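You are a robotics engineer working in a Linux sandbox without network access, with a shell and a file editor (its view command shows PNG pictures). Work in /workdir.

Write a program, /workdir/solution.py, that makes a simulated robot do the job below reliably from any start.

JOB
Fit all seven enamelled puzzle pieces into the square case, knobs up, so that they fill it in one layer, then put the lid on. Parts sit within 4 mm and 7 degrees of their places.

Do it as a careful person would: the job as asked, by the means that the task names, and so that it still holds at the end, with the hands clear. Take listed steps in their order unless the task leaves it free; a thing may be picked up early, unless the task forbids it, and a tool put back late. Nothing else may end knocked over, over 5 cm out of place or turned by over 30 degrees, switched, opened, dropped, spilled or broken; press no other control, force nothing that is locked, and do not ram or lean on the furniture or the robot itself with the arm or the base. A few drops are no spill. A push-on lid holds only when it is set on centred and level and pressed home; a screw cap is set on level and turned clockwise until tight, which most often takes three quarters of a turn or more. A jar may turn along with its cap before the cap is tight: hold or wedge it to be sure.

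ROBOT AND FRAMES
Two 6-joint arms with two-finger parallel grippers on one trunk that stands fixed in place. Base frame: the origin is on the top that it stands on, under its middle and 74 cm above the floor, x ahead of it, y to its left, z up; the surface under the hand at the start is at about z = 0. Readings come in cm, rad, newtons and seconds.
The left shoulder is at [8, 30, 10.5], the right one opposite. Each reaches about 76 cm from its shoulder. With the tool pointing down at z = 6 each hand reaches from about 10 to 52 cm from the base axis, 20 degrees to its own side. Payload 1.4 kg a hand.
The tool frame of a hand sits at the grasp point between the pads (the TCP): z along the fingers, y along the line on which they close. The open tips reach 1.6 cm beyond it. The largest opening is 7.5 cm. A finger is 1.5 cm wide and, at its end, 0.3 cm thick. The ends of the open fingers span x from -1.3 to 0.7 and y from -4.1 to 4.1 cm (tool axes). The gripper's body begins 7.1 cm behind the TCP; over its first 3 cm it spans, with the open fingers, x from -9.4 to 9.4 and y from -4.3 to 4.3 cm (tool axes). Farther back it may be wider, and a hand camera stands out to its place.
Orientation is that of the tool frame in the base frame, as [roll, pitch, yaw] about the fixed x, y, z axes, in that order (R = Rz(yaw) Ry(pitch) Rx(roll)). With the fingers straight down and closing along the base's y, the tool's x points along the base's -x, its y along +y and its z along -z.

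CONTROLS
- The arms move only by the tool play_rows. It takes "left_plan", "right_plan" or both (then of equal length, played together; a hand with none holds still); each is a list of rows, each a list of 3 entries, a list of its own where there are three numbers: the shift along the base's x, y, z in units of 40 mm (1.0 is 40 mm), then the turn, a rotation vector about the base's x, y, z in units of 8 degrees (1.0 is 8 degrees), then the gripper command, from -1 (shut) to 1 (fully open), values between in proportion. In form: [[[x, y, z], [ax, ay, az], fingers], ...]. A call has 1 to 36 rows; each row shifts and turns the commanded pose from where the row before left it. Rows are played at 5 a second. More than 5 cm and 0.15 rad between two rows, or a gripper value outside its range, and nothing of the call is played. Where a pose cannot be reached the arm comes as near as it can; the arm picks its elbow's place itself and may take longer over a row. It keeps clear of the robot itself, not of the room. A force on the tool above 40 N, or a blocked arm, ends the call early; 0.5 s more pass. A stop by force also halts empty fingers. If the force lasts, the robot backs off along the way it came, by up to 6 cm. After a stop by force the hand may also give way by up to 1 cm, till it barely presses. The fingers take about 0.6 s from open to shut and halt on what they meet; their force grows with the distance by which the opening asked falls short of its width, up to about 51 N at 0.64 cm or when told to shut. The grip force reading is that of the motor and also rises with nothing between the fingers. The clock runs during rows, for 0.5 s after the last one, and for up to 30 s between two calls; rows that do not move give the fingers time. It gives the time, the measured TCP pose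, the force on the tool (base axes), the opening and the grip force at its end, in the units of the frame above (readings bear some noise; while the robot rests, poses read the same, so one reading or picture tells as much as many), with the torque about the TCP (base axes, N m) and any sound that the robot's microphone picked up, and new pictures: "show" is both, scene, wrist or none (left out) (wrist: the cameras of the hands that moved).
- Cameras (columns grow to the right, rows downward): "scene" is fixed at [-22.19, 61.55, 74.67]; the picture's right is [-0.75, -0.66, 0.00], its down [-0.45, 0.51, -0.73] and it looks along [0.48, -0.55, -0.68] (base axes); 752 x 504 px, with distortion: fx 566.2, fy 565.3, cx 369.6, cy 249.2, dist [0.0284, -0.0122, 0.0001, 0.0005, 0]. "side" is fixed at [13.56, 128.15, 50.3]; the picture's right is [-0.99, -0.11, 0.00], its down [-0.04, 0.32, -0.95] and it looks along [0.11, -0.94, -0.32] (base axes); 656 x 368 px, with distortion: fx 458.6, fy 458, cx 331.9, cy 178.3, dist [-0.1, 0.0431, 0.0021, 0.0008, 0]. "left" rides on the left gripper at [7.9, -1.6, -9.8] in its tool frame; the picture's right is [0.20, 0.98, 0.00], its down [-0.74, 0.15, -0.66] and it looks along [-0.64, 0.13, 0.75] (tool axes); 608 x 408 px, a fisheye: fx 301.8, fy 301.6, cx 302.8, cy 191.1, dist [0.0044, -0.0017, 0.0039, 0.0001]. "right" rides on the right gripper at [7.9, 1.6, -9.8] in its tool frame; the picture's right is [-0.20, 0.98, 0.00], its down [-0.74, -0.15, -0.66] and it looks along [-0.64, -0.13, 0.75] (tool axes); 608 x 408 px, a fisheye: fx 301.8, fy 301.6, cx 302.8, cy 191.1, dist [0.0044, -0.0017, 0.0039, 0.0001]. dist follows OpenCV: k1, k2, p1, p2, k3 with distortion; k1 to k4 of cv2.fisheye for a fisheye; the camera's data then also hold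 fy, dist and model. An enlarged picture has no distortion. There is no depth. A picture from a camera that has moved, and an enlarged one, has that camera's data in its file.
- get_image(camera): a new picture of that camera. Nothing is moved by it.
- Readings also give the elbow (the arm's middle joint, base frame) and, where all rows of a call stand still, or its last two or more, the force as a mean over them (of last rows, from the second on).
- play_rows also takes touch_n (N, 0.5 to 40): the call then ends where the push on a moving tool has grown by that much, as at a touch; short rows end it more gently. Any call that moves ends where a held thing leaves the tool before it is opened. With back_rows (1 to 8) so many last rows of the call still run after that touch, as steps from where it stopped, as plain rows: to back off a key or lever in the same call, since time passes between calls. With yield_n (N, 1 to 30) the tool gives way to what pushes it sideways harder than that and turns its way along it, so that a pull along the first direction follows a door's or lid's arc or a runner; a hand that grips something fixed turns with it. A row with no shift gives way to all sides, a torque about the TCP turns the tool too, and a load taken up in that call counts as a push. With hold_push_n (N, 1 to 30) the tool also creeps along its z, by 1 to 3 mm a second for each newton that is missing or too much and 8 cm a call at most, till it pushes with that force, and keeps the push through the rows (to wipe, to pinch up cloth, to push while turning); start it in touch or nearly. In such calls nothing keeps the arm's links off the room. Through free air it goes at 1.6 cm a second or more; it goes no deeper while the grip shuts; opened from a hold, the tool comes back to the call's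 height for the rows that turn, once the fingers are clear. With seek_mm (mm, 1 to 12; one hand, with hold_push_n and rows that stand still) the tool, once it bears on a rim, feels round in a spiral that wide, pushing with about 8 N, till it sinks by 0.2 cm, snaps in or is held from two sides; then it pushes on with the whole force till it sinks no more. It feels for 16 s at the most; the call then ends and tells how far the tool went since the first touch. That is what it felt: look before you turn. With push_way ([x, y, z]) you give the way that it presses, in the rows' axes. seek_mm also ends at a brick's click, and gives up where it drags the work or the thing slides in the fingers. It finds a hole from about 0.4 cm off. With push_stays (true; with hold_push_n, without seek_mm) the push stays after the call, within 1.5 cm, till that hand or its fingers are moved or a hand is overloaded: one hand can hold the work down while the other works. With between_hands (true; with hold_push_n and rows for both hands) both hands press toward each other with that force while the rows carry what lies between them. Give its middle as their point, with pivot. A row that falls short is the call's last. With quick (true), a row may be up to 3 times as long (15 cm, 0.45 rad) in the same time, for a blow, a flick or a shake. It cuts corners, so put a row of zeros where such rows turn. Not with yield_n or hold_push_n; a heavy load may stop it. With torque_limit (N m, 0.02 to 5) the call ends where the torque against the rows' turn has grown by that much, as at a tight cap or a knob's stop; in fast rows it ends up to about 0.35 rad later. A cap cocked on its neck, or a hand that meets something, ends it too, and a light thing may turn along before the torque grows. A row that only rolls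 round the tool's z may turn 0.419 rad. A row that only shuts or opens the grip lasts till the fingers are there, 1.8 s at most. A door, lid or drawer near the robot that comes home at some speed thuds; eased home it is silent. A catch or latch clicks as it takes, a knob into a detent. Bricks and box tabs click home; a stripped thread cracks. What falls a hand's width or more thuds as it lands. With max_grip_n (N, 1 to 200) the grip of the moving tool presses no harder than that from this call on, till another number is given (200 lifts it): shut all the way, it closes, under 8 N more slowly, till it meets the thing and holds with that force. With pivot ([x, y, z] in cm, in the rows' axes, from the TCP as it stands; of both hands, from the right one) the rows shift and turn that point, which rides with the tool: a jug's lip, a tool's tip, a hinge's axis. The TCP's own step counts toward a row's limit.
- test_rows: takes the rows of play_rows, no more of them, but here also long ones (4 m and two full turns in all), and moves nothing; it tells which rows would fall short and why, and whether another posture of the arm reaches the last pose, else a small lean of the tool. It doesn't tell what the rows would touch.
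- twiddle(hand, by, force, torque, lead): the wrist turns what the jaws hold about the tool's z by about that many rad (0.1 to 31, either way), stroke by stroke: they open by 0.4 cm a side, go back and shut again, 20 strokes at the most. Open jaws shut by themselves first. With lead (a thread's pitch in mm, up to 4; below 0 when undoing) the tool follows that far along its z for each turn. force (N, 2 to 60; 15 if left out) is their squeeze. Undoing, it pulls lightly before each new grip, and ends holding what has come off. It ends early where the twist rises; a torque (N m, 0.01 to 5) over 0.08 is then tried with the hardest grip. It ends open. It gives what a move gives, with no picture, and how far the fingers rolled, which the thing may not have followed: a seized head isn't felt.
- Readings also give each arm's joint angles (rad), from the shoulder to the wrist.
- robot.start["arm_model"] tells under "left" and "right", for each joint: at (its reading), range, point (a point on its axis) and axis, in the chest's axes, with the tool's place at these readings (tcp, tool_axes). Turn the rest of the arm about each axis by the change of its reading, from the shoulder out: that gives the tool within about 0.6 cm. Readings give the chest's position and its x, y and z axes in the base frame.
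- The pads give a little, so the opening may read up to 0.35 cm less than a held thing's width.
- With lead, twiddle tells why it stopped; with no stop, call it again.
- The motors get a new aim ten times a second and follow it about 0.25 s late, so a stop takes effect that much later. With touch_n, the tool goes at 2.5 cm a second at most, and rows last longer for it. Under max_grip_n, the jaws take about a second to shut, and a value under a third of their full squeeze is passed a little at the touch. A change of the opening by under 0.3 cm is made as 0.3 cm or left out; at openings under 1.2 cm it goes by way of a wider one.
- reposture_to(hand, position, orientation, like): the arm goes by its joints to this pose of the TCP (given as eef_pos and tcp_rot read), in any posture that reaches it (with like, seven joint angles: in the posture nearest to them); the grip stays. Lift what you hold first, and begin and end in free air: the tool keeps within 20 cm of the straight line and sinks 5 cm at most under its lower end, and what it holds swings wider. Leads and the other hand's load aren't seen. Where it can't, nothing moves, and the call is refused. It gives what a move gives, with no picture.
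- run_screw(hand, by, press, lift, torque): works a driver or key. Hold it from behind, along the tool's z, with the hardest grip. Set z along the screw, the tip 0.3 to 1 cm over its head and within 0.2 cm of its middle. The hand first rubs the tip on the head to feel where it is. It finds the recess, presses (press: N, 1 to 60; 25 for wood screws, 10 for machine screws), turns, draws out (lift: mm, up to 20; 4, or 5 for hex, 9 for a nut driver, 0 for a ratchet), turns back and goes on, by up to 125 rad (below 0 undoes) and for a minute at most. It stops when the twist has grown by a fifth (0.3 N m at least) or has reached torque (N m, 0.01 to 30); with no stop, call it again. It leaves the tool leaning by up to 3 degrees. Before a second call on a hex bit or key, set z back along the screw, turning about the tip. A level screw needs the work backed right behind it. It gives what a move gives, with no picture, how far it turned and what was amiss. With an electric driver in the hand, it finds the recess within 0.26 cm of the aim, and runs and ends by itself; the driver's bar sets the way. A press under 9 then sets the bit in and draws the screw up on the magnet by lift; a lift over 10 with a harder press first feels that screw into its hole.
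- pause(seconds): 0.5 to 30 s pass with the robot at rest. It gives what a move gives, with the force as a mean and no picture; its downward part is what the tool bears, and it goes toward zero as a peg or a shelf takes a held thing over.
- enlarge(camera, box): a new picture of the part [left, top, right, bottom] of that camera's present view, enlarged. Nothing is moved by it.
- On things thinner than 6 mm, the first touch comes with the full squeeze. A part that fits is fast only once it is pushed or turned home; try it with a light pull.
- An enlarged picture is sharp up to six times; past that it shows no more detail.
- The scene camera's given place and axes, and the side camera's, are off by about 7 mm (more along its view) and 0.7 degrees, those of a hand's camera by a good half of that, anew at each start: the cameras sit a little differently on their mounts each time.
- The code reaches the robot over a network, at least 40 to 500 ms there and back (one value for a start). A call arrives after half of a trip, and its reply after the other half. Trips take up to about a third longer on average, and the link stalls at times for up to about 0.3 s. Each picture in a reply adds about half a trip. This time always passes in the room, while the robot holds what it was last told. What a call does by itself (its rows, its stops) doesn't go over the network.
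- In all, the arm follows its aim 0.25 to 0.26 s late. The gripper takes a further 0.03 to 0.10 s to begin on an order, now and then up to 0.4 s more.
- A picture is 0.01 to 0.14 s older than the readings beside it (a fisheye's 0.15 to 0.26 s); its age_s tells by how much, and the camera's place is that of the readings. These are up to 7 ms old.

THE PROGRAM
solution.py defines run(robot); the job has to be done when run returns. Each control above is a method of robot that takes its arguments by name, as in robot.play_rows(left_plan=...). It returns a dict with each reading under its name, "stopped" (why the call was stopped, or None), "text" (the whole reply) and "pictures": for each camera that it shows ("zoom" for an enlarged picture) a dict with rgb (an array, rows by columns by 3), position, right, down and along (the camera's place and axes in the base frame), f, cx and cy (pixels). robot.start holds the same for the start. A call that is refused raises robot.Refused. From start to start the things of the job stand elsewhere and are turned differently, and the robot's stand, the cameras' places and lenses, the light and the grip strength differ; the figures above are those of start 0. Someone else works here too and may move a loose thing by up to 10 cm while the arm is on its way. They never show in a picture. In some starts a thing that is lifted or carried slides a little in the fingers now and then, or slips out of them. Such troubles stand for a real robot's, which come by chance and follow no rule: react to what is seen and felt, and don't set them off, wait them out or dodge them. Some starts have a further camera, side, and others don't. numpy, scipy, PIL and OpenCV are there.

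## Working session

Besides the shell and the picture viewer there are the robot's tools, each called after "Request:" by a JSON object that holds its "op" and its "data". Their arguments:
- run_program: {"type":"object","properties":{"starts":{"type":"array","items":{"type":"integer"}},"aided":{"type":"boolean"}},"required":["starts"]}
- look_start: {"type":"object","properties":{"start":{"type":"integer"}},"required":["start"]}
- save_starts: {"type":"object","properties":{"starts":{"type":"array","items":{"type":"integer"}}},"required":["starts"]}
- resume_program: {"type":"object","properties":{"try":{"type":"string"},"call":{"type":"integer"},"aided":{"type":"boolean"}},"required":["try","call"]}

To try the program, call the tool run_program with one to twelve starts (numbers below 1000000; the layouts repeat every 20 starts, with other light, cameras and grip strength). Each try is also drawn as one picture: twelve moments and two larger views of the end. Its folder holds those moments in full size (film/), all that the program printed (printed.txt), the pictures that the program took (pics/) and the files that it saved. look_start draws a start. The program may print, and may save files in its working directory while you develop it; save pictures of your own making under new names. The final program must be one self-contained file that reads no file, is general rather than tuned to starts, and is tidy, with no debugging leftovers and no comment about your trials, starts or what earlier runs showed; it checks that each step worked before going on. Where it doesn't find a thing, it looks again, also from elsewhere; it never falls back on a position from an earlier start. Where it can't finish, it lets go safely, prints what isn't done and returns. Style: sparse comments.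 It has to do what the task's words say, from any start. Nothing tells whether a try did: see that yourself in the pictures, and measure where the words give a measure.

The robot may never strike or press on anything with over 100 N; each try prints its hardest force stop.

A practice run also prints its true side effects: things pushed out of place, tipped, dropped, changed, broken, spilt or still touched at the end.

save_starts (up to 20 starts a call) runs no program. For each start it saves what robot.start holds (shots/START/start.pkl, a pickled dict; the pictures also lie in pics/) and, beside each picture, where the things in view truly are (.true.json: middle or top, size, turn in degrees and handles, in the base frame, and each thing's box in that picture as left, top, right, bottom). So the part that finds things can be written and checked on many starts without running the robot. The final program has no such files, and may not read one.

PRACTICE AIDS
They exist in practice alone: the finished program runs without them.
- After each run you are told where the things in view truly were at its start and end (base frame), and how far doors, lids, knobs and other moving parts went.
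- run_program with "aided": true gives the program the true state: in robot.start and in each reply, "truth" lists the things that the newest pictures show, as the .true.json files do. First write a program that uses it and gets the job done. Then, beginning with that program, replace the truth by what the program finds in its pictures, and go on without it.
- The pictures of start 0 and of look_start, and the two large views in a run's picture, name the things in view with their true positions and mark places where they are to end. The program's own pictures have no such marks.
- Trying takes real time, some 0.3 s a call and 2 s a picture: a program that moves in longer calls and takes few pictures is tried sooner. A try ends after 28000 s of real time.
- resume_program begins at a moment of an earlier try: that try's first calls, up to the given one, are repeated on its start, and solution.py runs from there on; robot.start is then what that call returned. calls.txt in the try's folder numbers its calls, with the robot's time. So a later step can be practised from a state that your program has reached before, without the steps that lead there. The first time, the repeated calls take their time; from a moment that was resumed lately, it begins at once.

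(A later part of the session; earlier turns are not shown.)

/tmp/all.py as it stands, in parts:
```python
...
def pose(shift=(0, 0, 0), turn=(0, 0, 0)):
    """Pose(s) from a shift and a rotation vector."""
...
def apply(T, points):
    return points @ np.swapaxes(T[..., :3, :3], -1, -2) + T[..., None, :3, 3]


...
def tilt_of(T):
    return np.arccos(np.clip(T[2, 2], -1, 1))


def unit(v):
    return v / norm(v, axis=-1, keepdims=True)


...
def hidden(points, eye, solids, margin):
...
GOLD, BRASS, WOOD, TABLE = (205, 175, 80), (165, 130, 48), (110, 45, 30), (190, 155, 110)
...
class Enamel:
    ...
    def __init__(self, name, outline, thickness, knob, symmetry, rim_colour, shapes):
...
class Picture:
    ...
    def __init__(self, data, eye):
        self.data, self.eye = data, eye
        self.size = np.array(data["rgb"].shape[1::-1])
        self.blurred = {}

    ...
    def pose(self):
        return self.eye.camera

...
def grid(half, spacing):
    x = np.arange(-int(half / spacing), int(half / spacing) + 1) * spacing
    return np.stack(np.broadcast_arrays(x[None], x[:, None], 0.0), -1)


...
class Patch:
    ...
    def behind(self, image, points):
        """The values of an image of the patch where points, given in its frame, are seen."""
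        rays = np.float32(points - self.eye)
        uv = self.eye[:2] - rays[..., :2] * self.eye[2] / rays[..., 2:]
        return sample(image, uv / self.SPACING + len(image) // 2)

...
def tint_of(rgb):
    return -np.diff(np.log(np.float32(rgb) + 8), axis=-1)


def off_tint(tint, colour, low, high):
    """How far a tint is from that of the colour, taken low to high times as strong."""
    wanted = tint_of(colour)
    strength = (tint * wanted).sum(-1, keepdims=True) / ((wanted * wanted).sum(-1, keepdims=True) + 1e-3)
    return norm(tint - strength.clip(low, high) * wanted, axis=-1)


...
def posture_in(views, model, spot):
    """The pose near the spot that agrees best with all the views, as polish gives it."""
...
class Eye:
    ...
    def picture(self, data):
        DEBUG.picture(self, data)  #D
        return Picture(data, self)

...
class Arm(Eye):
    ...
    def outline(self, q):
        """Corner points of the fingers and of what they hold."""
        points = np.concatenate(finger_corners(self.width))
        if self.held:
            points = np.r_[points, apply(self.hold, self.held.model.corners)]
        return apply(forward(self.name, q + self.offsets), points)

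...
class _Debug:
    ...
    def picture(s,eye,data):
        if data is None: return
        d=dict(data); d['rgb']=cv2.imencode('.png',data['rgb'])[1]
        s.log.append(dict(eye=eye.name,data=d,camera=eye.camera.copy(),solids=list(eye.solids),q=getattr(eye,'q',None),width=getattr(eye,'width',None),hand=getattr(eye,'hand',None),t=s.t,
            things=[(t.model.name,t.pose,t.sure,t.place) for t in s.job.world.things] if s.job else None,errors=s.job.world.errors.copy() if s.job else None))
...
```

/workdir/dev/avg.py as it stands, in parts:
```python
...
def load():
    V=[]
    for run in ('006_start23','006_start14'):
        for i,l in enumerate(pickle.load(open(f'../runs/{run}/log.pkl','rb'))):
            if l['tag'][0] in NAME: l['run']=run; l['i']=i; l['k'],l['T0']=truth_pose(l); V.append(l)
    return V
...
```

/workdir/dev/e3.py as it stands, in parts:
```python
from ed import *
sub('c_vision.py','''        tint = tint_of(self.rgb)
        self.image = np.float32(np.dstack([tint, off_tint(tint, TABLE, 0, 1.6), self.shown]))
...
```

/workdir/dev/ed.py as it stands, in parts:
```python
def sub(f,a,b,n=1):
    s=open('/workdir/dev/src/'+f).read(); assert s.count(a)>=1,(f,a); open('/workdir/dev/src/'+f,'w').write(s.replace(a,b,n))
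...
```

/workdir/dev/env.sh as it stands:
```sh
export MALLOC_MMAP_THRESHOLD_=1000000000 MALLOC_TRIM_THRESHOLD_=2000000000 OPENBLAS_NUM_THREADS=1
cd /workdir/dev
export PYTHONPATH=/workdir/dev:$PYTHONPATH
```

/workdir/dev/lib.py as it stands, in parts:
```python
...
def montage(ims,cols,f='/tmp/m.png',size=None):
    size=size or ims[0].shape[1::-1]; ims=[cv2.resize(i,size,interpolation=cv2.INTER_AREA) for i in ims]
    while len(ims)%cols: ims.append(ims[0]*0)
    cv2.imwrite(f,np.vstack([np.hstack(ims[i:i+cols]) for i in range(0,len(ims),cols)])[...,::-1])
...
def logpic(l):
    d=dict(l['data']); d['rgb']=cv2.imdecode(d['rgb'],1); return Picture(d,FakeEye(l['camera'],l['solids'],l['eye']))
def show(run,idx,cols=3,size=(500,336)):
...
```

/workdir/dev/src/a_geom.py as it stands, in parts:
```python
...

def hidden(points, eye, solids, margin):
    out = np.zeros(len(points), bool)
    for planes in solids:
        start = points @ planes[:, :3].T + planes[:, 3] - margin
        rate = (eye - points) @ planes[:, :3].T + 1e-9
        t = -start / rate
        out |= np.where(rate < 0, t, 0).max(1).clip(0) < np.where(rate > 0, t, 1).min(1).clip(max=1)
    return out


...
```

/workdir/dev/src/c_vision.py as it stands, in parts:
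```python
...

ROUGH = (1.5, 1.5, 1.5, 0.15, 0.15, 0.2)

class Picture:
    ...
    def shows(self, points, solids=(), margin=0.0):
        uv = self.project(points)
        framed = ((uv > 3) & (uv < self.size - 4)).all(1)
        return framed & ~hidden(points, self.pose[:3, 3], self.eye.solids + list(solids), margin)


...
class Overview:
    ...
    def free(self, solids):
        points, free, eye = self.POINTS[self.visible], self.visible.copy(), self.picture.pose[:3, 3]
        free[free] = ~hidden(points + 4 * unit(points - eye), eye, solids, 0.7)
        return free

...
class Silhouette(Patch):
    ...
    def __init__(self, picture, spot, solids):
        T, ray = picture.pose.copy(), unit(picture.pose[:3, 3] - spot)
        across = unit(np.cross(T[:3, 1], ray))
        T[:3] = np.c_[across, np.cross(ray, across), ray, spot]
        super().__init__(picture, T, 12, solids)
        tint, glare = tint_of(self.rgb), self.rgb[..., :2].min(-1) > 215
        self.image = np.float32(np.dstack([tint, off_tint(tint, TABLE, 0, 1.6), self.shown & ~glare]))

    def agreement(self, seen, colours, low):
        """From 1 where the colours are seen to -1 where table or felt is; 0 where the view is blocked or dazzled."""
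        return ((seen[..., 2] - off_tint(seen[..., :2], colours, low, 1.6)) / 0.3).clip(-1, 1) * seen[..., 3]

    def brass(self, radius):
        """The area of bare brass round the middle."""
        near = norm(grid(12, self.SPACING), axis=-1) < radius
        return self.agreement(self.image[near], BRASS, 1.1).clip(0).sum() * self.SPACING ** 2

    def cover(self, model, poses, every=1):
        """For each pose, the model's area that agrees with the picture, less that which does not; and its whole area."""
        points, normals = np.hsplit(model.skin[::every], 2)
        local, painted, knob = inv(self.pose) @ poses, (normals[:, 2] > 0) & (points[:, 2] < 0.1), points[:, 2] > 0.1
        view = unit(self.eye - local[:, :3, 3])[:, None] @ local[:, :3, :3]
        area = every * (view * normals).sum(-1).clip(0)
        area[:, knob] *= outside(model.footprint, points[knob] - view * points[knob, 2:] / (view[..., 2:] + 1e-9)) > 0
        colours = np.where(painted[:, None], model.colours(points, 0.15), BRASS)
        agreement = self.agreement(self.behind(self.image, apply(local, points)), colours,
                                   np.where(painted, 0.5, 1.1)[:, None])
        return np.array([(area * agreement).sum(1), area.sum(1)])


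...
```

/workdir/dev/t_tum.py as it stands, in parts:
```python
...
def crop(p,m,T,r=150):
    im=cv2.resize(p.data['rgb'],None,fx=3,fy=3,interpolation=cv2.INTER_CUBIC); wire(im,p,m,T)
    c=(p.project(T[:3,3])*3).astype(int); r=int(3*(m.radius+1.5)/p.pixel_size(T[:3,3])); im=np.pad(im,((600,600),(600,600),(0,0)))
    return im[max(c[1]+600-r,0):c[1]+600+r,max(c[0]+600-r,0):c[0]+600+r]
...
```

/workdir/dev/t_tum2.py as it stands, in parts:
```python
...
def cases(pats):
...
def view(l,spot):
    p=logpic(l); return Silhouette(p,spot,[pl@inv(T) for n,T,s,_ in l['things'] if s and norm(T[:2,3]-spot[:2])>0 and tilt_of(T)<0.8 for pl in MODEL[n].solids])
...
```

```bash
cd /workdir/dev; cat t_tum2.py; cat t_tum.py | head -40; cat lib.py; ls /workdir/runs | tail -12; ls /tmp/cases.pkl; grep -nE "posture|TRUE|SETBACK" /workdir/runs/039_*9/notes.txt | tail -12 | cut -c1-220
```

```text
from t_tum import *
import re
def cases(pats):
    out=[]
    for pat in pats:
      for r in sorted(glob.glob(f'/workdir/runs/{pat}_*')):
        N=open(r+'/notes.txt').read().split('\n'); L=None
        for k,l in enumerate(N):
            if ' posture ' in l and ' TRUE ' in N[k+1]:
                L=L or pickle.load(open(r+'/log.pkl','rb'))
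                i=int(l.split()[1][1:]); m=[m for m in PIECES if m.name in l][0]
                g=[x for x in N[:k] if ' glint ' in x][-1]; spot=np.array(re.search(r'\[(.*?)\]',g)[1].split(),float)
                c=np.array(eval(re.search(r'\[.*?\]',N[k+1])[0])); tilt=int(re.search(r'tilt (\d+)',N[k+1])[1])
                n=int(re.search(r' (\d) -?\d',l[12:])[1])
                ls=L[i-n+1:i+1]
                out.append((r[-10:],m,spot,c,tilt,ls,L[min(i+1,len(L)-1)]))
    return out
def view(l,spot):
    p=logpic(l); return Silhouette(p,spot,[pl@inv(T) for n,T,s,_ in l['things'] if s and norm(T[:2,3]-spot[:2])>0 and tilt_of(T)<0.8 for pl in MODEL[n].solids])
if __name__=='__main__':
    ims=[]
    for r,m,spot,c,tilt,ls,nxt in cases(sys.argv[1:]):
        views=[view(l,spot) for l in ls]
        a,q,T=posture_in(views,m,spot)
        box=apply(T,np.r_[(m.outline.min(0)+m.outline.max(0))/2,-0.1][None])[0]
        print(r,m.name,'%.0f %.2f'%(a,q),box-c,'tilt %.0f'%np.degrees(tilt_of(T)),tilt)
        for v in views[:2]:
            g=v.agreement(v.image,BRASS,1.1)[30:-30,30:-30]
            ims+=[v.rgb[30:-30,30:-30].astype(np.uint8),np.uint8(127+127*g)[...,None].repeat(3,2)]
    montage(ims[:32],8,size=(190,190))
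from lib import *
def wire(im,p,m,T,col=(0,255,0)):
    for pts in (m.corners,m.knob):
        n=len(pts)//2; uv=p.project(apply(T,pts))
        for i in range(n):
            for a,b in ((i,(i+1)%n),(n+i,n+(i+1)%n))+(((i,n+i),) if n<5 else ()):
                cv2.line(im,tuple((uv[a]*3*16+16).astype(int).tolist()),tuple((uv[b]*3*16+16).astype(int).tolist()),col,1,cv2.LINE_AA,4)
def crop(p,m,T,r=150):
    im=cv2.resize(p.data['rgb'],None,fx=3,fy=3,interpolation=cv2.INTER_CUBIC); wire(im,p,m,T)
    c=(p.project(T[:3,3])*3).astype(int); r=int(3*(m.radius+1.5)/p.pixel_size(T[:3,3])); im=np.pad(im,((600,600),(600,600),(0,0)))
    return im[max(c[1]+600-r,0):c[1]+600+r,max(c[0]+600-r,0):c[0]+600+r]
if __name__=='__main__':
  ims=[]
  for run,m,spot,lo,hi in (('036_start301',SLANTED,[33,11,2.2],76,125),('036_start303',SMALL,[30.5,-34.5,2.2],66,110)):
    L=loadlog(run); spot=np.array(spot); views=[]; pics=[]
    for i in range(lo,hi):
        l=L[i]
        if l['data'].get('model')!='fisheye' or l['eye'] not in('left','right'): continue
        p=logpic(l)
        if norm(p.pose[:3,3]-spot)>24 or not p.shows(spot[None])[0] or any(norm(p.pose-q.pose)<3 for q in pics): continue
        sol=[pl@inv(T) for n,T,s,_ in l['things'] if s for pl in MODEL[n].solids]
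        views.append(Silhouette(p,spot,sol)); pics.append(p); print(i,l['eye'],p.pose[:3,3],views[-1].brass(3))
    for mm in (m,MEDIUM,SQUARE):
        t=time.time(); a,q,T=posture_in(views[:4],mm,spot); print(mm.name,a,q,T[:3,3],np.degrees(tilt_of(T)),T[:3,2],time.time()-t)
        if mm is m: ims+=[crop(p,m,T) for p in pics[:5]]+[np.zeros((9,9,3),np.uint8)]*(5-len(pics[:5]))
  montage(ims,5,size=(300,300))
import glob,pickle,time,sys
_src=''.join(open(f).read() for f in sorted(glob.glob('/workdir/dev/src/*.py')))
_src+=open('/workdir/dev/debug.py').read()
open('/tmp/all.py','w').write(_src)
exec(compile(_src,'/tmp/all.py','exec'))
np.set_printoptions(precision=2,suppress=True,linewidth=170)
NAME={'large triangle':LARGE,'medium triangle':MEDIUM,'small triangle':SMALL,'square block':SQUARE,'slanted block':SLANTED,'enamelled lid':LID,'square case':CASE}
def campose(p):
    T=np.eye(4); T[:3,:3]=Rotation.from_matrix(np.array([p['right'],p['down'],p['along']]).T).as_matrix(); T[:3,3]=p['position']; return T
def tcp(r,side): return pose(r[side+'_eef_pos'],Rotation.from_euler('xyz',r[side+'_tcp_rot']).as_rotvec())
def truth_pose(t):
    m=NAME[t['name']]; T=flat(*t['centre'],np.radians(t['yaw']))
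    if m is CASE: return T@pose([0,0,-1.4])
    if m is LID: return T@pose([0,0,.35])
    c=(m.outline.min(0)+m.outline.max(0))/2
    return T@pose([-c[0],-c[1],-.1])
def draw(pic,items,scale=1):
    im=cv2.resize(pic.data['rgb'],None,fx=scale,fy=scale,interpolation=cv2.INTER_CUBIC).copy()
    for m,T,col in items:
        O=at_height(m.outline,LEDGE if m is CASE else 0); O=np.concatenate([np.linspace(a,b,8) for a,b in zip(O,np.roll(O,-1,0))])
        cv2.polylines(im,[np.round(((pic.project(apply(T,O))+.5)*scale-.5)*16).astype(np.int32)],True,col,1,cv2.LINE_AA,4)
    return im
def montage(ims,cols,f='/tmp/m.png',size=None):
    size=size or ims[0].shape[1::-1]; ims=[cv2.resize(i,size,interpolation=cv2.INTER_AREA) for i in ims]
    while len(ims)%cols: ims.append(ims[0]*0)
    cv2.imwrite(f,np.vstack([np.hstack(ims[i:i+cols]) for i in range(0,len(ims),cols)])[...,::-1])
class FakeEye:
    def __init__(s,camera,solids=(),name='left'): s.camera,s.solids,s.name=camera,list(solids),name
MODEL={m.name:m for m in NAME.values()}
def loadlog(run): return pickle.load(open(glob.glob(f'/workdir/runs/{run}*/log.pkl')[0],'rb'))
def logpic(l):
    d=dict(l['data']); d['rgb']=cv2.imdecode(d['rgb'],1); return Picture(d,FakeEye(l['camera'],l['solids'],l['eye']))
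def show(run,idx,cols=3,size=(500,336)):
    L=loadlog(run); ims=[]
    for i in idx:
        l=L[i]; p=logpic(l); im=draw(p,[(MODEL[n],T,(0,255,0) if sure else (255,0,255)) for n,T,sure,pl in l['things'] if T is not None])
        if l['hand'] is not None:
            for c in finger_corners(l['width']):
                for uv in p.project(apply(l['hand'],c[:8])): cv2.circle(im,tuple(uv.round().astype(int).clip(-999,2000)),2,(0,255,255),-1)
        k=min(size[0]/im.shape[1],size[1]/im.shape[0]); im=cv2.resize(im,None,fx=k,fy=k,interpolation=cv2.INTER_AREA)
        o=np.zeros((size[1],size[0],3),np.uint8); o[:im.shape[0],:im.shape[1]]=im[:size[1],:size[0]]; cv2.putText(o,str(i),(4,16),0,.6,(255,255,0),2); ims.append(o)
    montage(ims,cols)
036_start307
037_start1
037_start2
037_start5
038_start6
038_start7
038_start8
039_start10
039_start11
039_start12
039_start13
039_start9
/tmp/cases.pkl
790:2984.8 p905 posture small triangle 4 39.67 0.64 [41.20 6.52 1.22] [-0.05 -1.00 0.07] low -0.47 box [41.22 6.64 1.51]
791:2984.8 p905 TRUE small triangle [40.7, 6.8, 1.8] tilt 87 [0.0, 3.6]
794:2984.8 p905 SETBACK no arm can take the tumbled small triangle
800:3046.9 p924 posture small triangle 4 41.05 0.64 [41.22 6.53 1.22] [-0.03 -1.00 0.01] low -0.30 box [41.23 6.63 1.52]
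801:3046.9 p924 TRUE small triangle [40.7, 6.8, 1.8] tilt 87 [0.0, 3.6]
804:3046.9 p924 SETBACK no arm can take the tumbled small triangle
810:3108.2 p943 posture small triangle 4 40.00 0.64 [41.19 6.52 1.18] [-0.03 -1.00 0.07] low -0.50 box [41.21 6.64 1.47]
811:3108.2 p943 TRUE small triangle [40.7, 6.8, 1.8] tilt 87 [0.0, 3.6]
814:3108.2 p943 SETBACK no arm can take the tumbled small triangle
820:3168.0 p962 posture small triangle 4 42.12 0.67 [41.25 6.55 1.18] [-0.04 -1.00 0.06] low -0.53 box [41.27 6.67 1.47]
821:3168.0 p962 TRUE small triangle [40.7, 6.8, 1.8] tilt 87 [0.0, 3.6]
824:3168.0 p962 SETBACK no arm can take the tumbled small triangle
```

```bash
cd /workdir/dev; for s in 9 10 11 12 13; do echo == $s; grep -nE "again -?[0-9]|face grasp|not seen where it lay" /workdir/runs/039_start$s/notes.txt | cut -c1-170 | head -14; done
```

```text
== 9
== 10
350: 525.3 p103 face grasp right 1.14 0.98 0.25 4.40 [-0.05 0.58 -0.81] [41.50 1.51 5.15]
351: 540.3 p104 again 0.53 [-0.09 0.11 0.00 0.00 0.00 -0.02]
642:1039.1 p190 face grasp left 1.29 0.99 -0.25 4.40 [0.37 -0.56 -0.75] [52.60 1.37 3.89]
643:1057.0 p191 again 0.38 [-0.25 -0.12 0.00 0.00 -0.00 -0.08]
709:1146.4 p200 face grasp left 1.05 0.68 0.00 4.40 [0.09 0.23 -0.97] [21.03 4.94 5.27]
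710:1151.4 p201 again 0.64 [-0.78 0.46 0.00 -0.00 -0.00 0.00]
== 11
54: 118.1 p36 face grasp right 3.26 0.63 0.50 4.40 [0.01 0.25 -0.97] [39.39 -34.62 6.47]
55: 125.9 p37 again 0.54 [0.37 0.39 0.00 -0.00 0.00 -0.01]
70: 179.5 p56 face grasp right 3.08 0.63 0.25 3.20 [0.19 0.50 -0.85] [38.92 -35.08 6.71]
71: 188.0 p57 again 0.01 [-0.15 -0.30 0.00 0.00 -0.00 -0.02]
72: 188.0 p57 SETBACK the tumbled large triangle is not seen where it lay
96: 292.4 p95 face grasp right 3.16 0.63 0.25 3.20 [0.18 0.54 -0.82] [38.82 -35.54 6.70]
97: 301.3 p96 again -0.09 [-0.13 -0.68 0.00 -0.00 -0.00 -0.06]
98: 301.3 p96 SETBACK the tumbled large triangle is not seen where it lay
111: 348.8 p115 face grasp right 3.34 0.63 0.50 4.40 [-0.01 0.27 -0.96] [39.15 -35.21 6.74]
112: 357.5 p116 again 0.51 [0.18 0.29 0.00 -0.00 -0.00 0.05]
448: 817.0 p206 face grasp right 1.86 0.64 0.00 4.40 [0.27 -0.61 -0.74] [58.58 -37.38 3.13]
449: 827.0 p207 again 0.62 [0.30 -1.01 0.00 0.00 0.00 0.02]
451: 827.0 p207 face grasp right 1.77 0.64 0.00 4.40 [0.26 -0.58 -0.77] [58.56 -37.48 3.47]
452: 835.6 p208 again 0.73 [0.01 -0.46 0.00 -0.00 0.00 -0.00]
== 12
49:  90.2 p21 SETBACK the large triangle is not seen where it lay
423: 631.7 p130 face grasp right 4.52 0.31 0.50 4.40 [0.49 0.13 -0.86] [23.93 -15.26 4.64]
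424: 638.4 p131 again 0.62 [-0.18 0.07 0.00 -0.00 0.00 0.01]
451: 756.8 p169 face grasp left 5.22 0.37 -0.25 3.20 [0.28 -0.51 -0.81] [30.90 -13.10 3.66]
452: 773.7 p170 again 0.75 [0.46 -0.67 0.00 -0.00 0.00 -0.02]
508:1063.0 p228 face grasp right 2.57 0.37 -0.25 4.40 [0.17 -0.18 -0.97] [26.04 -12.72 4.90]
509:1075.4 p229 again 0.80 [-0.03 0.07 0.00 -0.00 -0.00 -0.05]
548:1178.6 p251 face grasp right 3.52 0.37 0.00 4.40 [0.01 -0.00 -1.00] [17.86 -6.33 2.90]
549:1183.4 p252 again 0.61 [0.03 0.52 0.00 0.00 0.00 -0.02]
600:1281.6 p270 face grasp right 4.22 0.31 0.50 4.40 [0.22 0.15 -0.96] [36.78 0.85 4.89]
601:1298.4 p271 again 0.55 [-0.42 0.02 0.00 -0.00 -0.00 0.00]
621:1340.9 p274 face grasp left 1.09 0.64 0.00 4.40 [-0.00 0.00 -1.00] [34.12 6.33 5.70]
622:1352.8 p275 again 0.71 [-0.23 0.71 0.00 0.00 -0.00 -0.03]
776:1625.3 p324 face grasp left 1.80 0.75 -0.25 4.40 [-0.45 -0.35 -0.82] [16.40 -15.38 4.03]
== 13
390: 485.5 p113 face grasp right 2.23 0.37 0.00 4.40 [-0.11 -0.46 -0.88] [27.24 -36.67 3.14]
391: 489.6 p114 again 0.63 [0.18 -0.15 0.00 -0.00 -0.00 -0.01]
```

```bash
cd /workdir/dev; . ./env.sh; python -c "
from lib import *
show('039_start11',[37,57,96,116],2,(608,408))"; sed -n 50,75p /workdir/runs/039_start11/notes.txt | cut -c1-190
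```

```text
 118.1 p36 posture large triangle 4 64.40 0.39 [42.23 -31.70 2.01] [0.14 -0.72 -0.68] low -0.71 box [41.88 -31.31 1.68]
 118.1 p36 TRUE large triangle [42.3, -31.4, 2.2] tilt 137 [-3.4, 7.7]
 118.1 p36 glint 17.23 [41.50 -30.50 2.20] False
 118.1 p36 glint 15.76 [41.00 -31.00 2.20] False
 118.1 p36 face grasp right 3.26 0.63 0.50 4.40 [0.01 0.25 -0.97] [39.39 -34.62 6.47]
 125.9 p37 again 0.54 [0.37 0.39 0.00 -0.00 0.00 -0.01]
 125.9 p37 again turn [0.69 1.69 1.10 0.97 0.33 0.12]
 125.9 p37 SETBACK no arm can take the tumbled large triangle
 134.4 p39 track case True 0.79 148
 134.4 p39 expects right case 0.79 [-0.13 0.08 -0.10 0.20 0.32 0.17] 0.27
 134.4 p39 track lid True 0.89 554
 134.4 p39 expects right lid 0.89 [0.07 0.02 0.06 -0.16 -0.01 0.12] 0.24
 134.4 p39 track medium triangle False 0.21 25
 153.3 p49 track small triangle True 0.59 56
 153.3 p49 expects right small triangle 0.59 [-0.19 -0.17 0.02 -0.43 -0.08 0.61] 0.18
 153.3 p52 glint 18.26 [42.00 -30.50 2.20] True
 179.5 p56 posture large triangle 4 107.21 0.57 [42.41 -31.63 2.02] [0.10 -0.72 -0.69] low -0.58 box [42.06 -31.24 1.71]
 179.5 p56 TRUE large triangle [42.3, -31.4, 2.2] tilt 137 [-3.4, 7.7]
 179.5 p56 glint 17.43 [41.00 -30.50 2.20] False
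 179.5 p56 glint 16.83 [41.00 -31.00 2.20] False
 179.5 p56 face grasp right 3.08 0.63 0.25 3.20 [0.19 0.50 -0.85] [38.92 -35.08 6.71]
 188.0 p57 again 0.01 [-0.15 -0.30 0.00 0.00 -0.00 -0.02]
 188.0 p57 SETBACK the tumbled large triangle is not seen where it lay
 190.5 p59 track case True 0.78 141
 190.5 p59 expects right case 0.78 [-0.07 0.00 -0.05 0.02 0.38 -0.07] 0.14
 190.5 p59 track lid True 0.89 563
```

View /tmp/m.png

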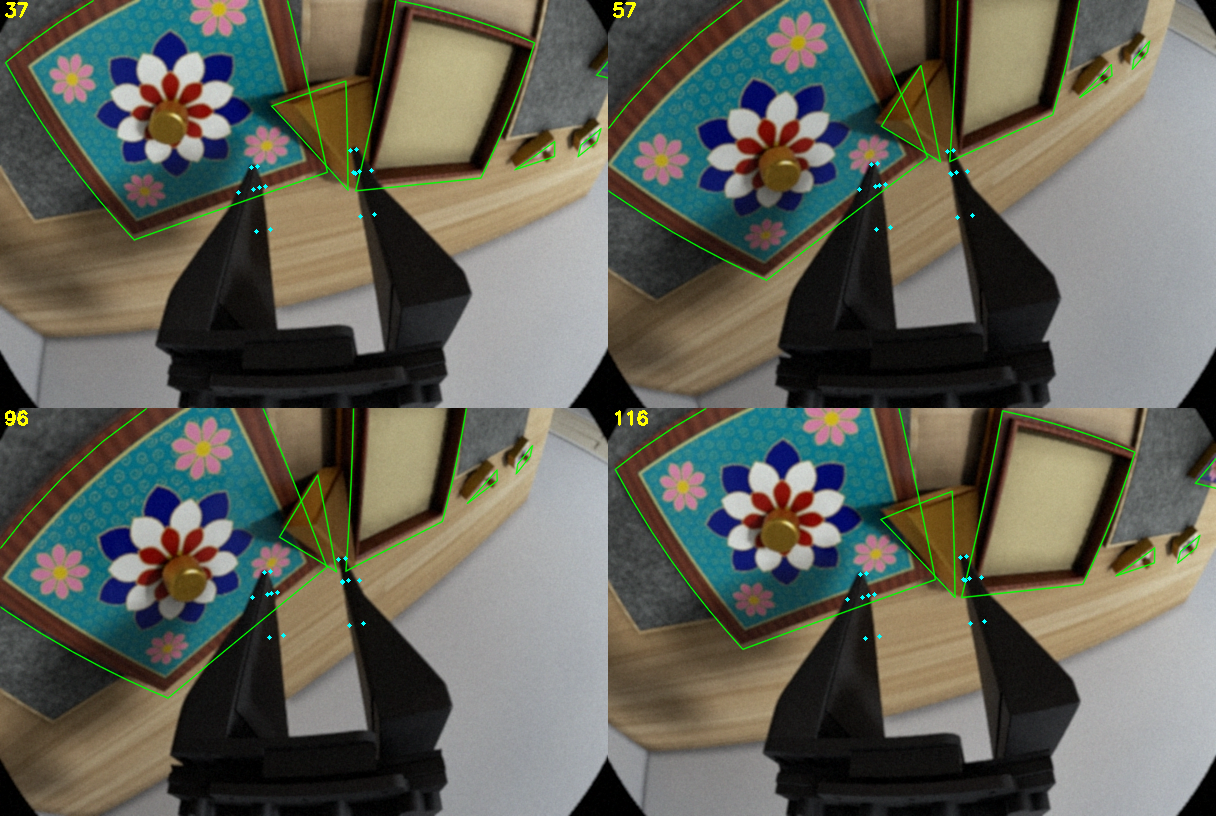

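```bash
cd /workdir/dev; . ./env.sh; cp -r src src_old8; cat > t_tum5.py <<'EOF'
from t_tum2 import *
import os
from multiprocessing import Pool
if not os.path.exists('/tmp/cases2.pkl'):
    C=cases(['037','038','039']); out=[]; seen=[]
    for r,m,spot,c,tilt,ls,nxt in C:
        if sum(r==a and norm(c-b)<0.3 for a,b in seen)>=1: continue
        seen.append((r,c)); out.append((r,m.name,spot,c,tilt,ls,nxt))
    pickle.dump(out,open('/tmp/cases2.pkl','wb'))
C=pickle.load(open('/tmp/cases2.pkl','rb'))
def one(k):
    r,m,spot,c,tilt,ls,nxt=C[k]; m=MODEL[m]; t=time.time()
    views=[view(l,spot) for l in ls]; a,q,T=posture_in(views,m,spot)
    box=apply(T,np.r_[(m.outline.min(0)+m.outline.max(0))/2,-0.1][None])[0]
    bad=norm(box-c)>1.3 or abs(np.degrees(tilt_of(T))-tilt)>17
    return k,T,bad,'%2d %s %s %3.0f %.2f'%(k,r[-7:],m.name[:6],a,q)+' %s tilt %3.0f %3d spot %.1f %.1fs %s'%(box-c,np.degrees(tilt_of(T)),tilt,norm((spot-c)[:2]),time.time()-t,'BAD'*int(bad))
if __name__=='__main__':
    ks=list(map(int,sys.argv[1:])) or range(len(C))
    R=Pool(os.cpu_count()).map(one,ks)
    for x in R: print(x[3])
    print(sum(x[2] for x in R),'bad of',len(R))
    ims=[]
    for k,T,bad,_ in R:
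        if bad or sys.argv[1:]:
            r,m,spot,c,tilt,ls,nxt=C[k]; row=[cv2.resize(crop(logpic(l),MODEL[m],T),(195,195)) for l in ls]; row+=[row[0]*0]*(4-len(row))
            cv2.putText(row[0],str(k),(4,18),0,.7,(255,255,0),2); ims+=row
    if ims: montage(ims[:48],8,size=(195,195))
EOF
nproc; time python t_tum5.py
```

```text
2
 0 _start6 slante  81 0.81 [-0.41 -0.06 -0.38] tilt 129 126 spot 1.0 8.1s 
 1 _start6 slante  56 0.56 [-0.41 -0.19 -0.16] tilt  92  90 spot 1.2 8.4s 
 2 _start7 slante  58 0.52 [ 0.45  0.12 -0.01] tilt  92  90 spot 3.3 7.2s 
 3 _start7 slante  78 0.79 [ 0.15 -0.02 -0.24] tilt 131 136 spot 0.9 7.5s 
 4 _start7 small   32 0.48 [-0.27  0.99  0.31] tilt 114  90 spot 0.1 7.3s BAD
 5 _start8 slante  68 0.59 [-0.35  0.13 -0.29] tilt  93  90 spot 0.9 7.7s 
 6 start10 medium  78 0.72 [-1.03  0.25 -0.19] tilt 130 133 spot 1.5 6.0s 
 7 start10 square  81 0.80 [-0.49  1.11 -0.07] tilt 128 140 spot 1.3 7.5s 
 8 start11 large   64 0.39 [-0.42  0.09 -0.52] tilt 133 137 spot 1.6 5.8s 
 9 start11 small   23 0.43 [ 1.06  0.52 -0.71] tilt  92  90 spot 0.4 6.7s BAD
10 start11 small   24 0.44 [-0.07  0.5  -0.25] tilt  91  90 spot 1.4 6.0s 
11 start11 small   33 0.59 [-0.42  0.28 -0.19] tilt  95  90 spot 0.5 7.2s 
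12 start11 square  60 0.66 [-0.73 -0.45 -0.43] tilt 135 140 spot 0.8 7.9s 
13 start11 square  40 0.45 [ 0.03 -0.24 -0.45] tilt 134 140 spot 0.3 8.3s 
14 start12 small   39 0.64 [ 1.23  0.7  -0.98] tilt 114  68 spot 3.1 7.2s BAD
15 start12 small   38 0.60 [ 1.26  2.1  -1.27] tilt 144  90 spot 3.3 8.2s BAD
16 start12 small   27 0.43 [ 1.76 -2.24 -0.39] tilt 133   0 spot 5.2 7.5s BAD
17 start12 small    5 0.09 [ 1.28  0.52 -1.27] tilt  95  82 spot 4.4 6.0s BAD
18 start12 small   -4 -0.07 [-1.33  1.12 -2.14] tilt 101   0 spot 1.9 7.7s BAD
19 start12 small   43 0.69 [ 1.48  0.95 -0.19] tilt  86  90 spot 1.5 6.9s BAD
20 start12 square  82 0.84 [ 1.9   0.78 -0.09] tilt 136 140 spot 1.8 10.0s BAD
21 start12 small   41 0.78 [ 1.74  1.91 -0.2 ] tilt  89  90 spot 3.7 6.8s BAD
22 start12 small   32 0.63 [ 2.13  1.59 -0.19] tilt  88  90 spot 3.0 6.6s BAD
23 start13 small   25 0.40 [-2.41 -1.91 -0.71] tilt  90  90 spot 2.6 7.7s BAD
24 start13 square  23 0.28 [-0.34 -1.49 -0.25] tilt  89  90 spot 1.6 9.5s BAD
25 start13 square  -5 -0.07 [-1.87 -2.16 -0.11] tilt  75   0 spot 1.3 8.9s BAD
26 start13 square  -5 -0.06 [ 4.95 -2.62  0.15] tilt  78   0 spot 12.0 8.1s BAD
27 _start9 small   43 0.67 [ 0.53 -0.2  -0.24] tilt  89  87 spot 1.4 6.1s 
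15 bad of 28
real	2m2.844s
user	3m28.331s
sys	0m6.053s
```

```bash
cd /workdir/dev; . ./env.sh; cat ed.py; cat > e4.py <<'EOF'
from ed import *
sub('a_geom','''def hidden(points, eye, solids, margin):
    out = np.zeros(len(points), bool)
''','''def hidden(points, eye, solids, margin):
    """How far each point lies behind the solids, as a share of its way to the eye; 0 if it is in plain view."""
    depth = np.zeros(len(points))
''')
sub('a_geom','''        out |= np.where(rate < 0, t, 0).max(1).clip(0) < np.where(rate > 0, t, 1).min(1).clip(max=1)
    return out
''','''        enter, leave = np.where(rate < 0, t, 0).max(1).clip(0), np.where(rate > 0, t, 1).min(1).clip(max=1)
        depth = np.maximum(depth, leave * (enter < leave))
    return depth
''')
sub('c_vision','''framed & ~hidden(points, self.pose[:3, 3], self.eye.solids + list(solids), margin)''','''framed & (hidden(points, self.pose[:3, 3], self.eye.solids + list(solids), margin) == 0)''')
sub('c_vision','''free[free] = ~hidden(points + 4 * unit(points - eye), eye, solids, 0.7)''','''free[free] = hidden(points + 4 * unit(points - eye), eye, solids, 0.7) == 0''')
sub('c_vision','''        super().__init__(picture, T, 12, solids)
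        tint, glare = tint_of(self.rgb), self.rgb[..., :2].min(-1) > 215
        self.image = np.float32(np.dstack([tint, off_tint(tint, TABLE, 0, 1.6), self.shown & ~glare]))
''','''        super().__init__(picture, T, 12)
        far = apply(T, 2 * grid(12, self.SPACING).reshape(-1, 3) - self.eye)
        known = (2 * hidden(far, picture.pose[:3, 3], solids, 0.1).reshape(self.shown.shape) - 1) * self.eye[2]
        tint, glare = tint_of(self.rgb), self.rgb[..., :2].min(-1) > 215
        self.image = np.float32(np.dstack([tint, off_tint(tint, TABLE, 0, 1.6), self.shown & ~glare, known]))
''')
sub('c_vision','''    def agreement(self, seen, colours, low):
        """From 1 where the colours are seen to -1 where table or felt is; 0 where the view is blocked or dazzled."""
        return ((seen[..., 2] - off_tint(seen[..., :2], colours, low, 1.6)) / 0.3).clip(-1, 1) * seen[..., 3]
''','''    def agreement(self, points, colours, low):
        """From 1 where the points show their colours to -1 where table or felt is; 0 where they are not seen."""
        seen = self.behind(self.image, points)
        off_table, shown, known = np.moveaxis(seen[..., 2:], -1, 0)
        most = np.where(known > -0.9 * self.eye[2], OVER, 1)
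        agreement = ((off_table - off_tint(seen[..., :2], colours, low, 1.6)) / 0.3).clip(-1, most)
        return agreement * shown * (points[..., 2] > known)
''')
sub('c_vision','''        near = norm(grid(12, self.SPACING), axis=-1) < radius
        return self.agreement(self.image[near], BRASS, 1.1).clip(0).sum() * self.SPACING ** 2
''','''        return self.agreement(grid(radius, self.SPACING), BRASS, 1.1).clip(0).sum() * self.SPACING ** 2
''')
sub('c_vision','''        agreement = self.agreement(self.behind(self.image, apply(local, points)), colours,
                                   np.where(painted, 0.5, 1.1)[:, None])
''','''        agreement = self.agreement(apply(local, points), colours, np.where(painted, 0.5, 1.1)[:, None])
''')
sub('c_vision','ROUGH = (1.5','OVER = 0.5\nROUGH = (1.5')
EOF
python e4.py; grep -n "hidden(" src/*; python t_tum5.py
```

```text
def sub(f,a,b,n=1):
    s=open('/workdir/dev/src/'+f).read(); assert s.count(a)>=1,(f,a); open('/workdir/dev/src/'+f,'w').write(s.replace(a,b,n))
def between(f,a,b,new):
    s=open('/workdir/dev/src/'+f).read(); i=s.index(a); j=s.index(b,i) if b else len(s); open('/workdir/dev/src/'+f,'w').write(s[:i]+new+s[j:])
src/a_geom.py:111:def hidden(points, eye, solids, margin):
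src/c_vision.py:42:        return framed & ~hidden(points, self.pose[:3, 3], self.eye.solids + list(solids), margin)
src/c_vision.py:125:        free[free] = ~hidden(points + 4 * unit(points - eye), eye, solids, 0.7)
 0 _start6 slante  81 0.81 [-0.41 -0.06 -0.38] tilt 129 126 spot 1.0 7.2s 
 1 _start6 slante  56 0.56 [-0.41 -0.19 -0.16] tilt  92  90 spot 1.2 7.1s 
 2 _start7 slante  58 0.52 [ 0.45  0.12 -0.01] tilt  92  90 spot 3.3 8.0s 
 3 _start7 slante  78 0.79 [ 0.15 -0.02 -0.24] tilt 131 136 spot 0.9 7.4s 
 4 _start7 small   32 0.48 [-0.27  0.99  0.31] tilt 114  90 spot 0.1 6.5s BAD
 5 _start8 slante  68 0.59 [-0.35  0.13 -0.29] tilt  93  90 spot 0.9 6.6s 
 6 start10 medium  78 0.72 [-1.03  0.25 -0.19] tilt 130 133 spot 1.5 5.5s 
 7 start10 square  81 0.80 [-0.49  1.11 -0.07] tilt 128 140 spot 1.3 10.0s 
 8 start11 large   64 0.39 [-0.42  0.09 -0.52] tilt 133 137 spot 1.6 6.1s 
 9 start11 small   23 0.43 [ 1.06  0.52 -0.71] tilt  92  90 spot 0.4 6.7s BAD
10 start11 small   24 0.44 [-0.07  0.5  -0.25] tilt  91  90 spot 1.4 6.4s 
11 start11 small   33 0.59 [-0.42  0.28 -0.19] tilt  95  90 spot 0.5 6.8s 
12 start11 square  60 0.66 [-0.73 -0.45 -0.43] tilt 135 140 spot 0.8 8.6s 
13 start11 square  40 0.45 [ 0.03 -0.24 -0.45] tilt 134 140 spot 0.3 7.8s 
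14 start12 small   39 0.64 [ 1.23  0.7  -0.98] tilt 114  68 spot 3.1 7.8s BAD
15 start12 small   38 0.60 [ 1.26  2.1  -1.27] tilt 144  90 spot 3.3 7.1s BAD
16 start12 small   27 0.43 [ 1.76 -2.24 -0.39] tilt 133   0 spot 5.2 6.1s BAD
17 start12 small    5 0.09 [ 1.28  0.52 -1.27] tilt  95  82 spot 4.4 6.9s BAD
18 start12 small   -4 -0.07 [-1.33  1.12 -2.14] tilt 101   0 spot 1.9 6.9s BAD
19 start12 small   43 0.69 [ 1.48  0.95 -0.19] tilt  86  90 spot 1.5 8.1s BAD
20 start12 square  82 0.84 [ 1.9   0.78 -0.09] tilt 136 140 spot 1.8 8.0s BAD
21 start12 small   41 0.78 [ 1.74  1.91 -0.2 ] tilt  89  90 spot 3.7 7.3s BAD
22 start12 small   32 0.63 [ 2.13  1.59 -0.19] tilt  88  90 spot 3.0 7.6s BAD
23 start13 small   25 0.40 [-2.41 -1.91 -0.71] tilt  90  90 spot 2.6 8.5s BAD
24 start13 square  23 0.28 [-0.34 -1.49 -0.25] tilt  89  90 spot 1.6 9.7s BAD
25 start13 square  -5 -0.07 [-1.87 -2.16 -0.11] tilt  75   0 spot 1.3 10.3s BAD
26 start13 square  -5 -0.06 [ 4.95 -2.62  0.15] tilt  78   0 spot 12.0 9.7s BAD
27 _start9 small   43 0.67 [ 0.53 -0.2  -0.24] tilt  89  87 spot 1.4 7.5s 
15 bad of 28Traceback (most recent call last):
  File "/workdir/dev/e4.py", line 2, in <module>
    sub('a_geom','''def hidden(points, eye, solids, margin):
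    ~~~^^^^^^^^^^^^^^^^^^^^^^^^^^^^^^^^^^^^^^^^^^^^^^^^^^^^^
        out = np.zeros(len(points), bool)
        ^^^^^^^^^^^^^^^^^^^^^^^^^^^^^^^^^
    ...<2 lines>...
        depth = np.zeros(len(points))
        ^^^^^^^^^^^^^^^^^^^^^^^^^^^^^
    ''')
    ^^^^
  File "/workdir/dev/ed.py", line 2, in sub
    s=open('/workdir/dev/src/'+f).read(); assert s.count(a)>=1,(f,a); open('/workdir/dev/src/'+f,'w').write(s.replace(a,b,n))
      ~~~~^^^^^^^^^^^^^^^^^^^^^^^
FileNotFoundError: [Errno 2] No such file or directory: '/workdir/dev/src/a_geom'
```

```bash
cd /workdir/dev; . ./env.sh; sed -i "s/sub('a_geom'/sub('a_geom.py'/; s/sub('c_vision'/sub('c_vision.py'/" e4.py; python e4.py && python t_tum5.py
```

```text
 0 _start6 slante  81 0.81 [-0.41 -0.06 -0.38] tilt 129 126 spot 1.0 11.2s 
 1 _start6 slante  56 0.56 [-0.41 -0.19 -0.16] tilt  92  90 spot 1.2 8.2s 
 2 _start7 slante  52 0.47 [ 0.43  0.09 -0.03] tilt  92  90 spot 3.3 9.2s 
 3 _start7 slante  78 0.79 [ 0.15 -0.02 -0.24] tilt 131 136 spot 0.9 9.1s 
 4 _start7 small   32 0.48 [-0.27  0.99  0.31] tilt 114  90 spot 0.1 10.2s BAD
 5 _start8 slante  68 0.59 [-0.37  0.15 -0.29] tilt  93  90 spot 0.9 8.7s 
 6 start10 medium  73 0.67 [-0.98  0.38 -0.13] tilt 132 133 spot 1.5 7.0s 
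 7 start10 square  81 0.80 [-0.49  1.11 -0.07] tilt 128 140 spot 1.3 10.5s 
 8 start11 large   67 0.40 [-0.34  0.12 -0.63] tilt 133 137 spot 1.6 7.2s 
 9 start11 small   23 0.43 [ 1.06  0.52 -0.71] tilt  92  90 spot 0.4 8.7s BAD
10 start11 small   24 0.44 [-0.07  0.5  -0.25] tilt  91  90 spot 1.4 8.7s 
11 start11 small   33 0.59 [-0.42  0.28 -0.19] tilt  95  90 spot 0.5 9.4s 
12 start11 square  60 0.66 [-0.73 -0.45 -0.43] tilt 135 140 spot 0.8 10.8s 
13 start11 square  40 0.45 [ 0.03 -0.24 -0.45] tilt 134 140 spot 0.3 12.3s 
14 start12 small   35 0.61 [ 1.14  1.37 -0.83] tilt 128  68 spot 3.1 8.0s BAD
15 start12 small   32 0.51 [ 1.11  2.41 -1.78] tilt 143  90 spot 3.3 9.4s BAD
16 start12 small   19 0.30 [ 1.17 -2.52 -1.08] tilt  79   0 spot 5.2 10.7s BAD
17 start12 small    9 0.15 [ 1.45  0.02 -1.46] tilt 105  82 spot 4.4 9.5s BAD
18 start12 small    2 0.03 [-1.99  1.43 -0.47] tilt   1   0 spot 1.9 9.3s BAD
19 start12 small   43 0.69 [ 1.48  0.95 -0.19] tilt  86  90 spot 1.5 10.2s BAD
20 start12 square  82 0.84 [ 1.9   0.78 -0.09] tilt 136 140 spot 1.8 12.3s BAD
21 start12 small   41 0.78 [ 1.74  1.91 -0.2 ] tilt  89  90 spot 3.7 10.7s BAD
22 start12 small   32 0.63 [ 2.13  1.59 -0.19] tilt  88  90 spot 3.0 10.0s BAD
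23 start13 small   25 0.40 [-2.41 -1.91 -0.71] tilt  90  90 spot 2.6 9.1s BAD
24 start13 square  22 0.27 [-0.27 -1.45 -0.39] tilt  86  90 spot 1.6 11.9s BAD
25 start13 square  -4 -0.03 [-4.44  5.32 -0.05] tilt  14   0 spot 1.3 10.7s BAD
26 start13 square  -3 -0.03 [ 4.79 -2.52 -1.09] tilt  16   0 spot 12.0 11.3s BAD
27 _start9 small   43 0.67 [ 0.53 -0.2  -0.24] tilt  89  87 spot 1.4 8.5s 
15 bad of 28
```

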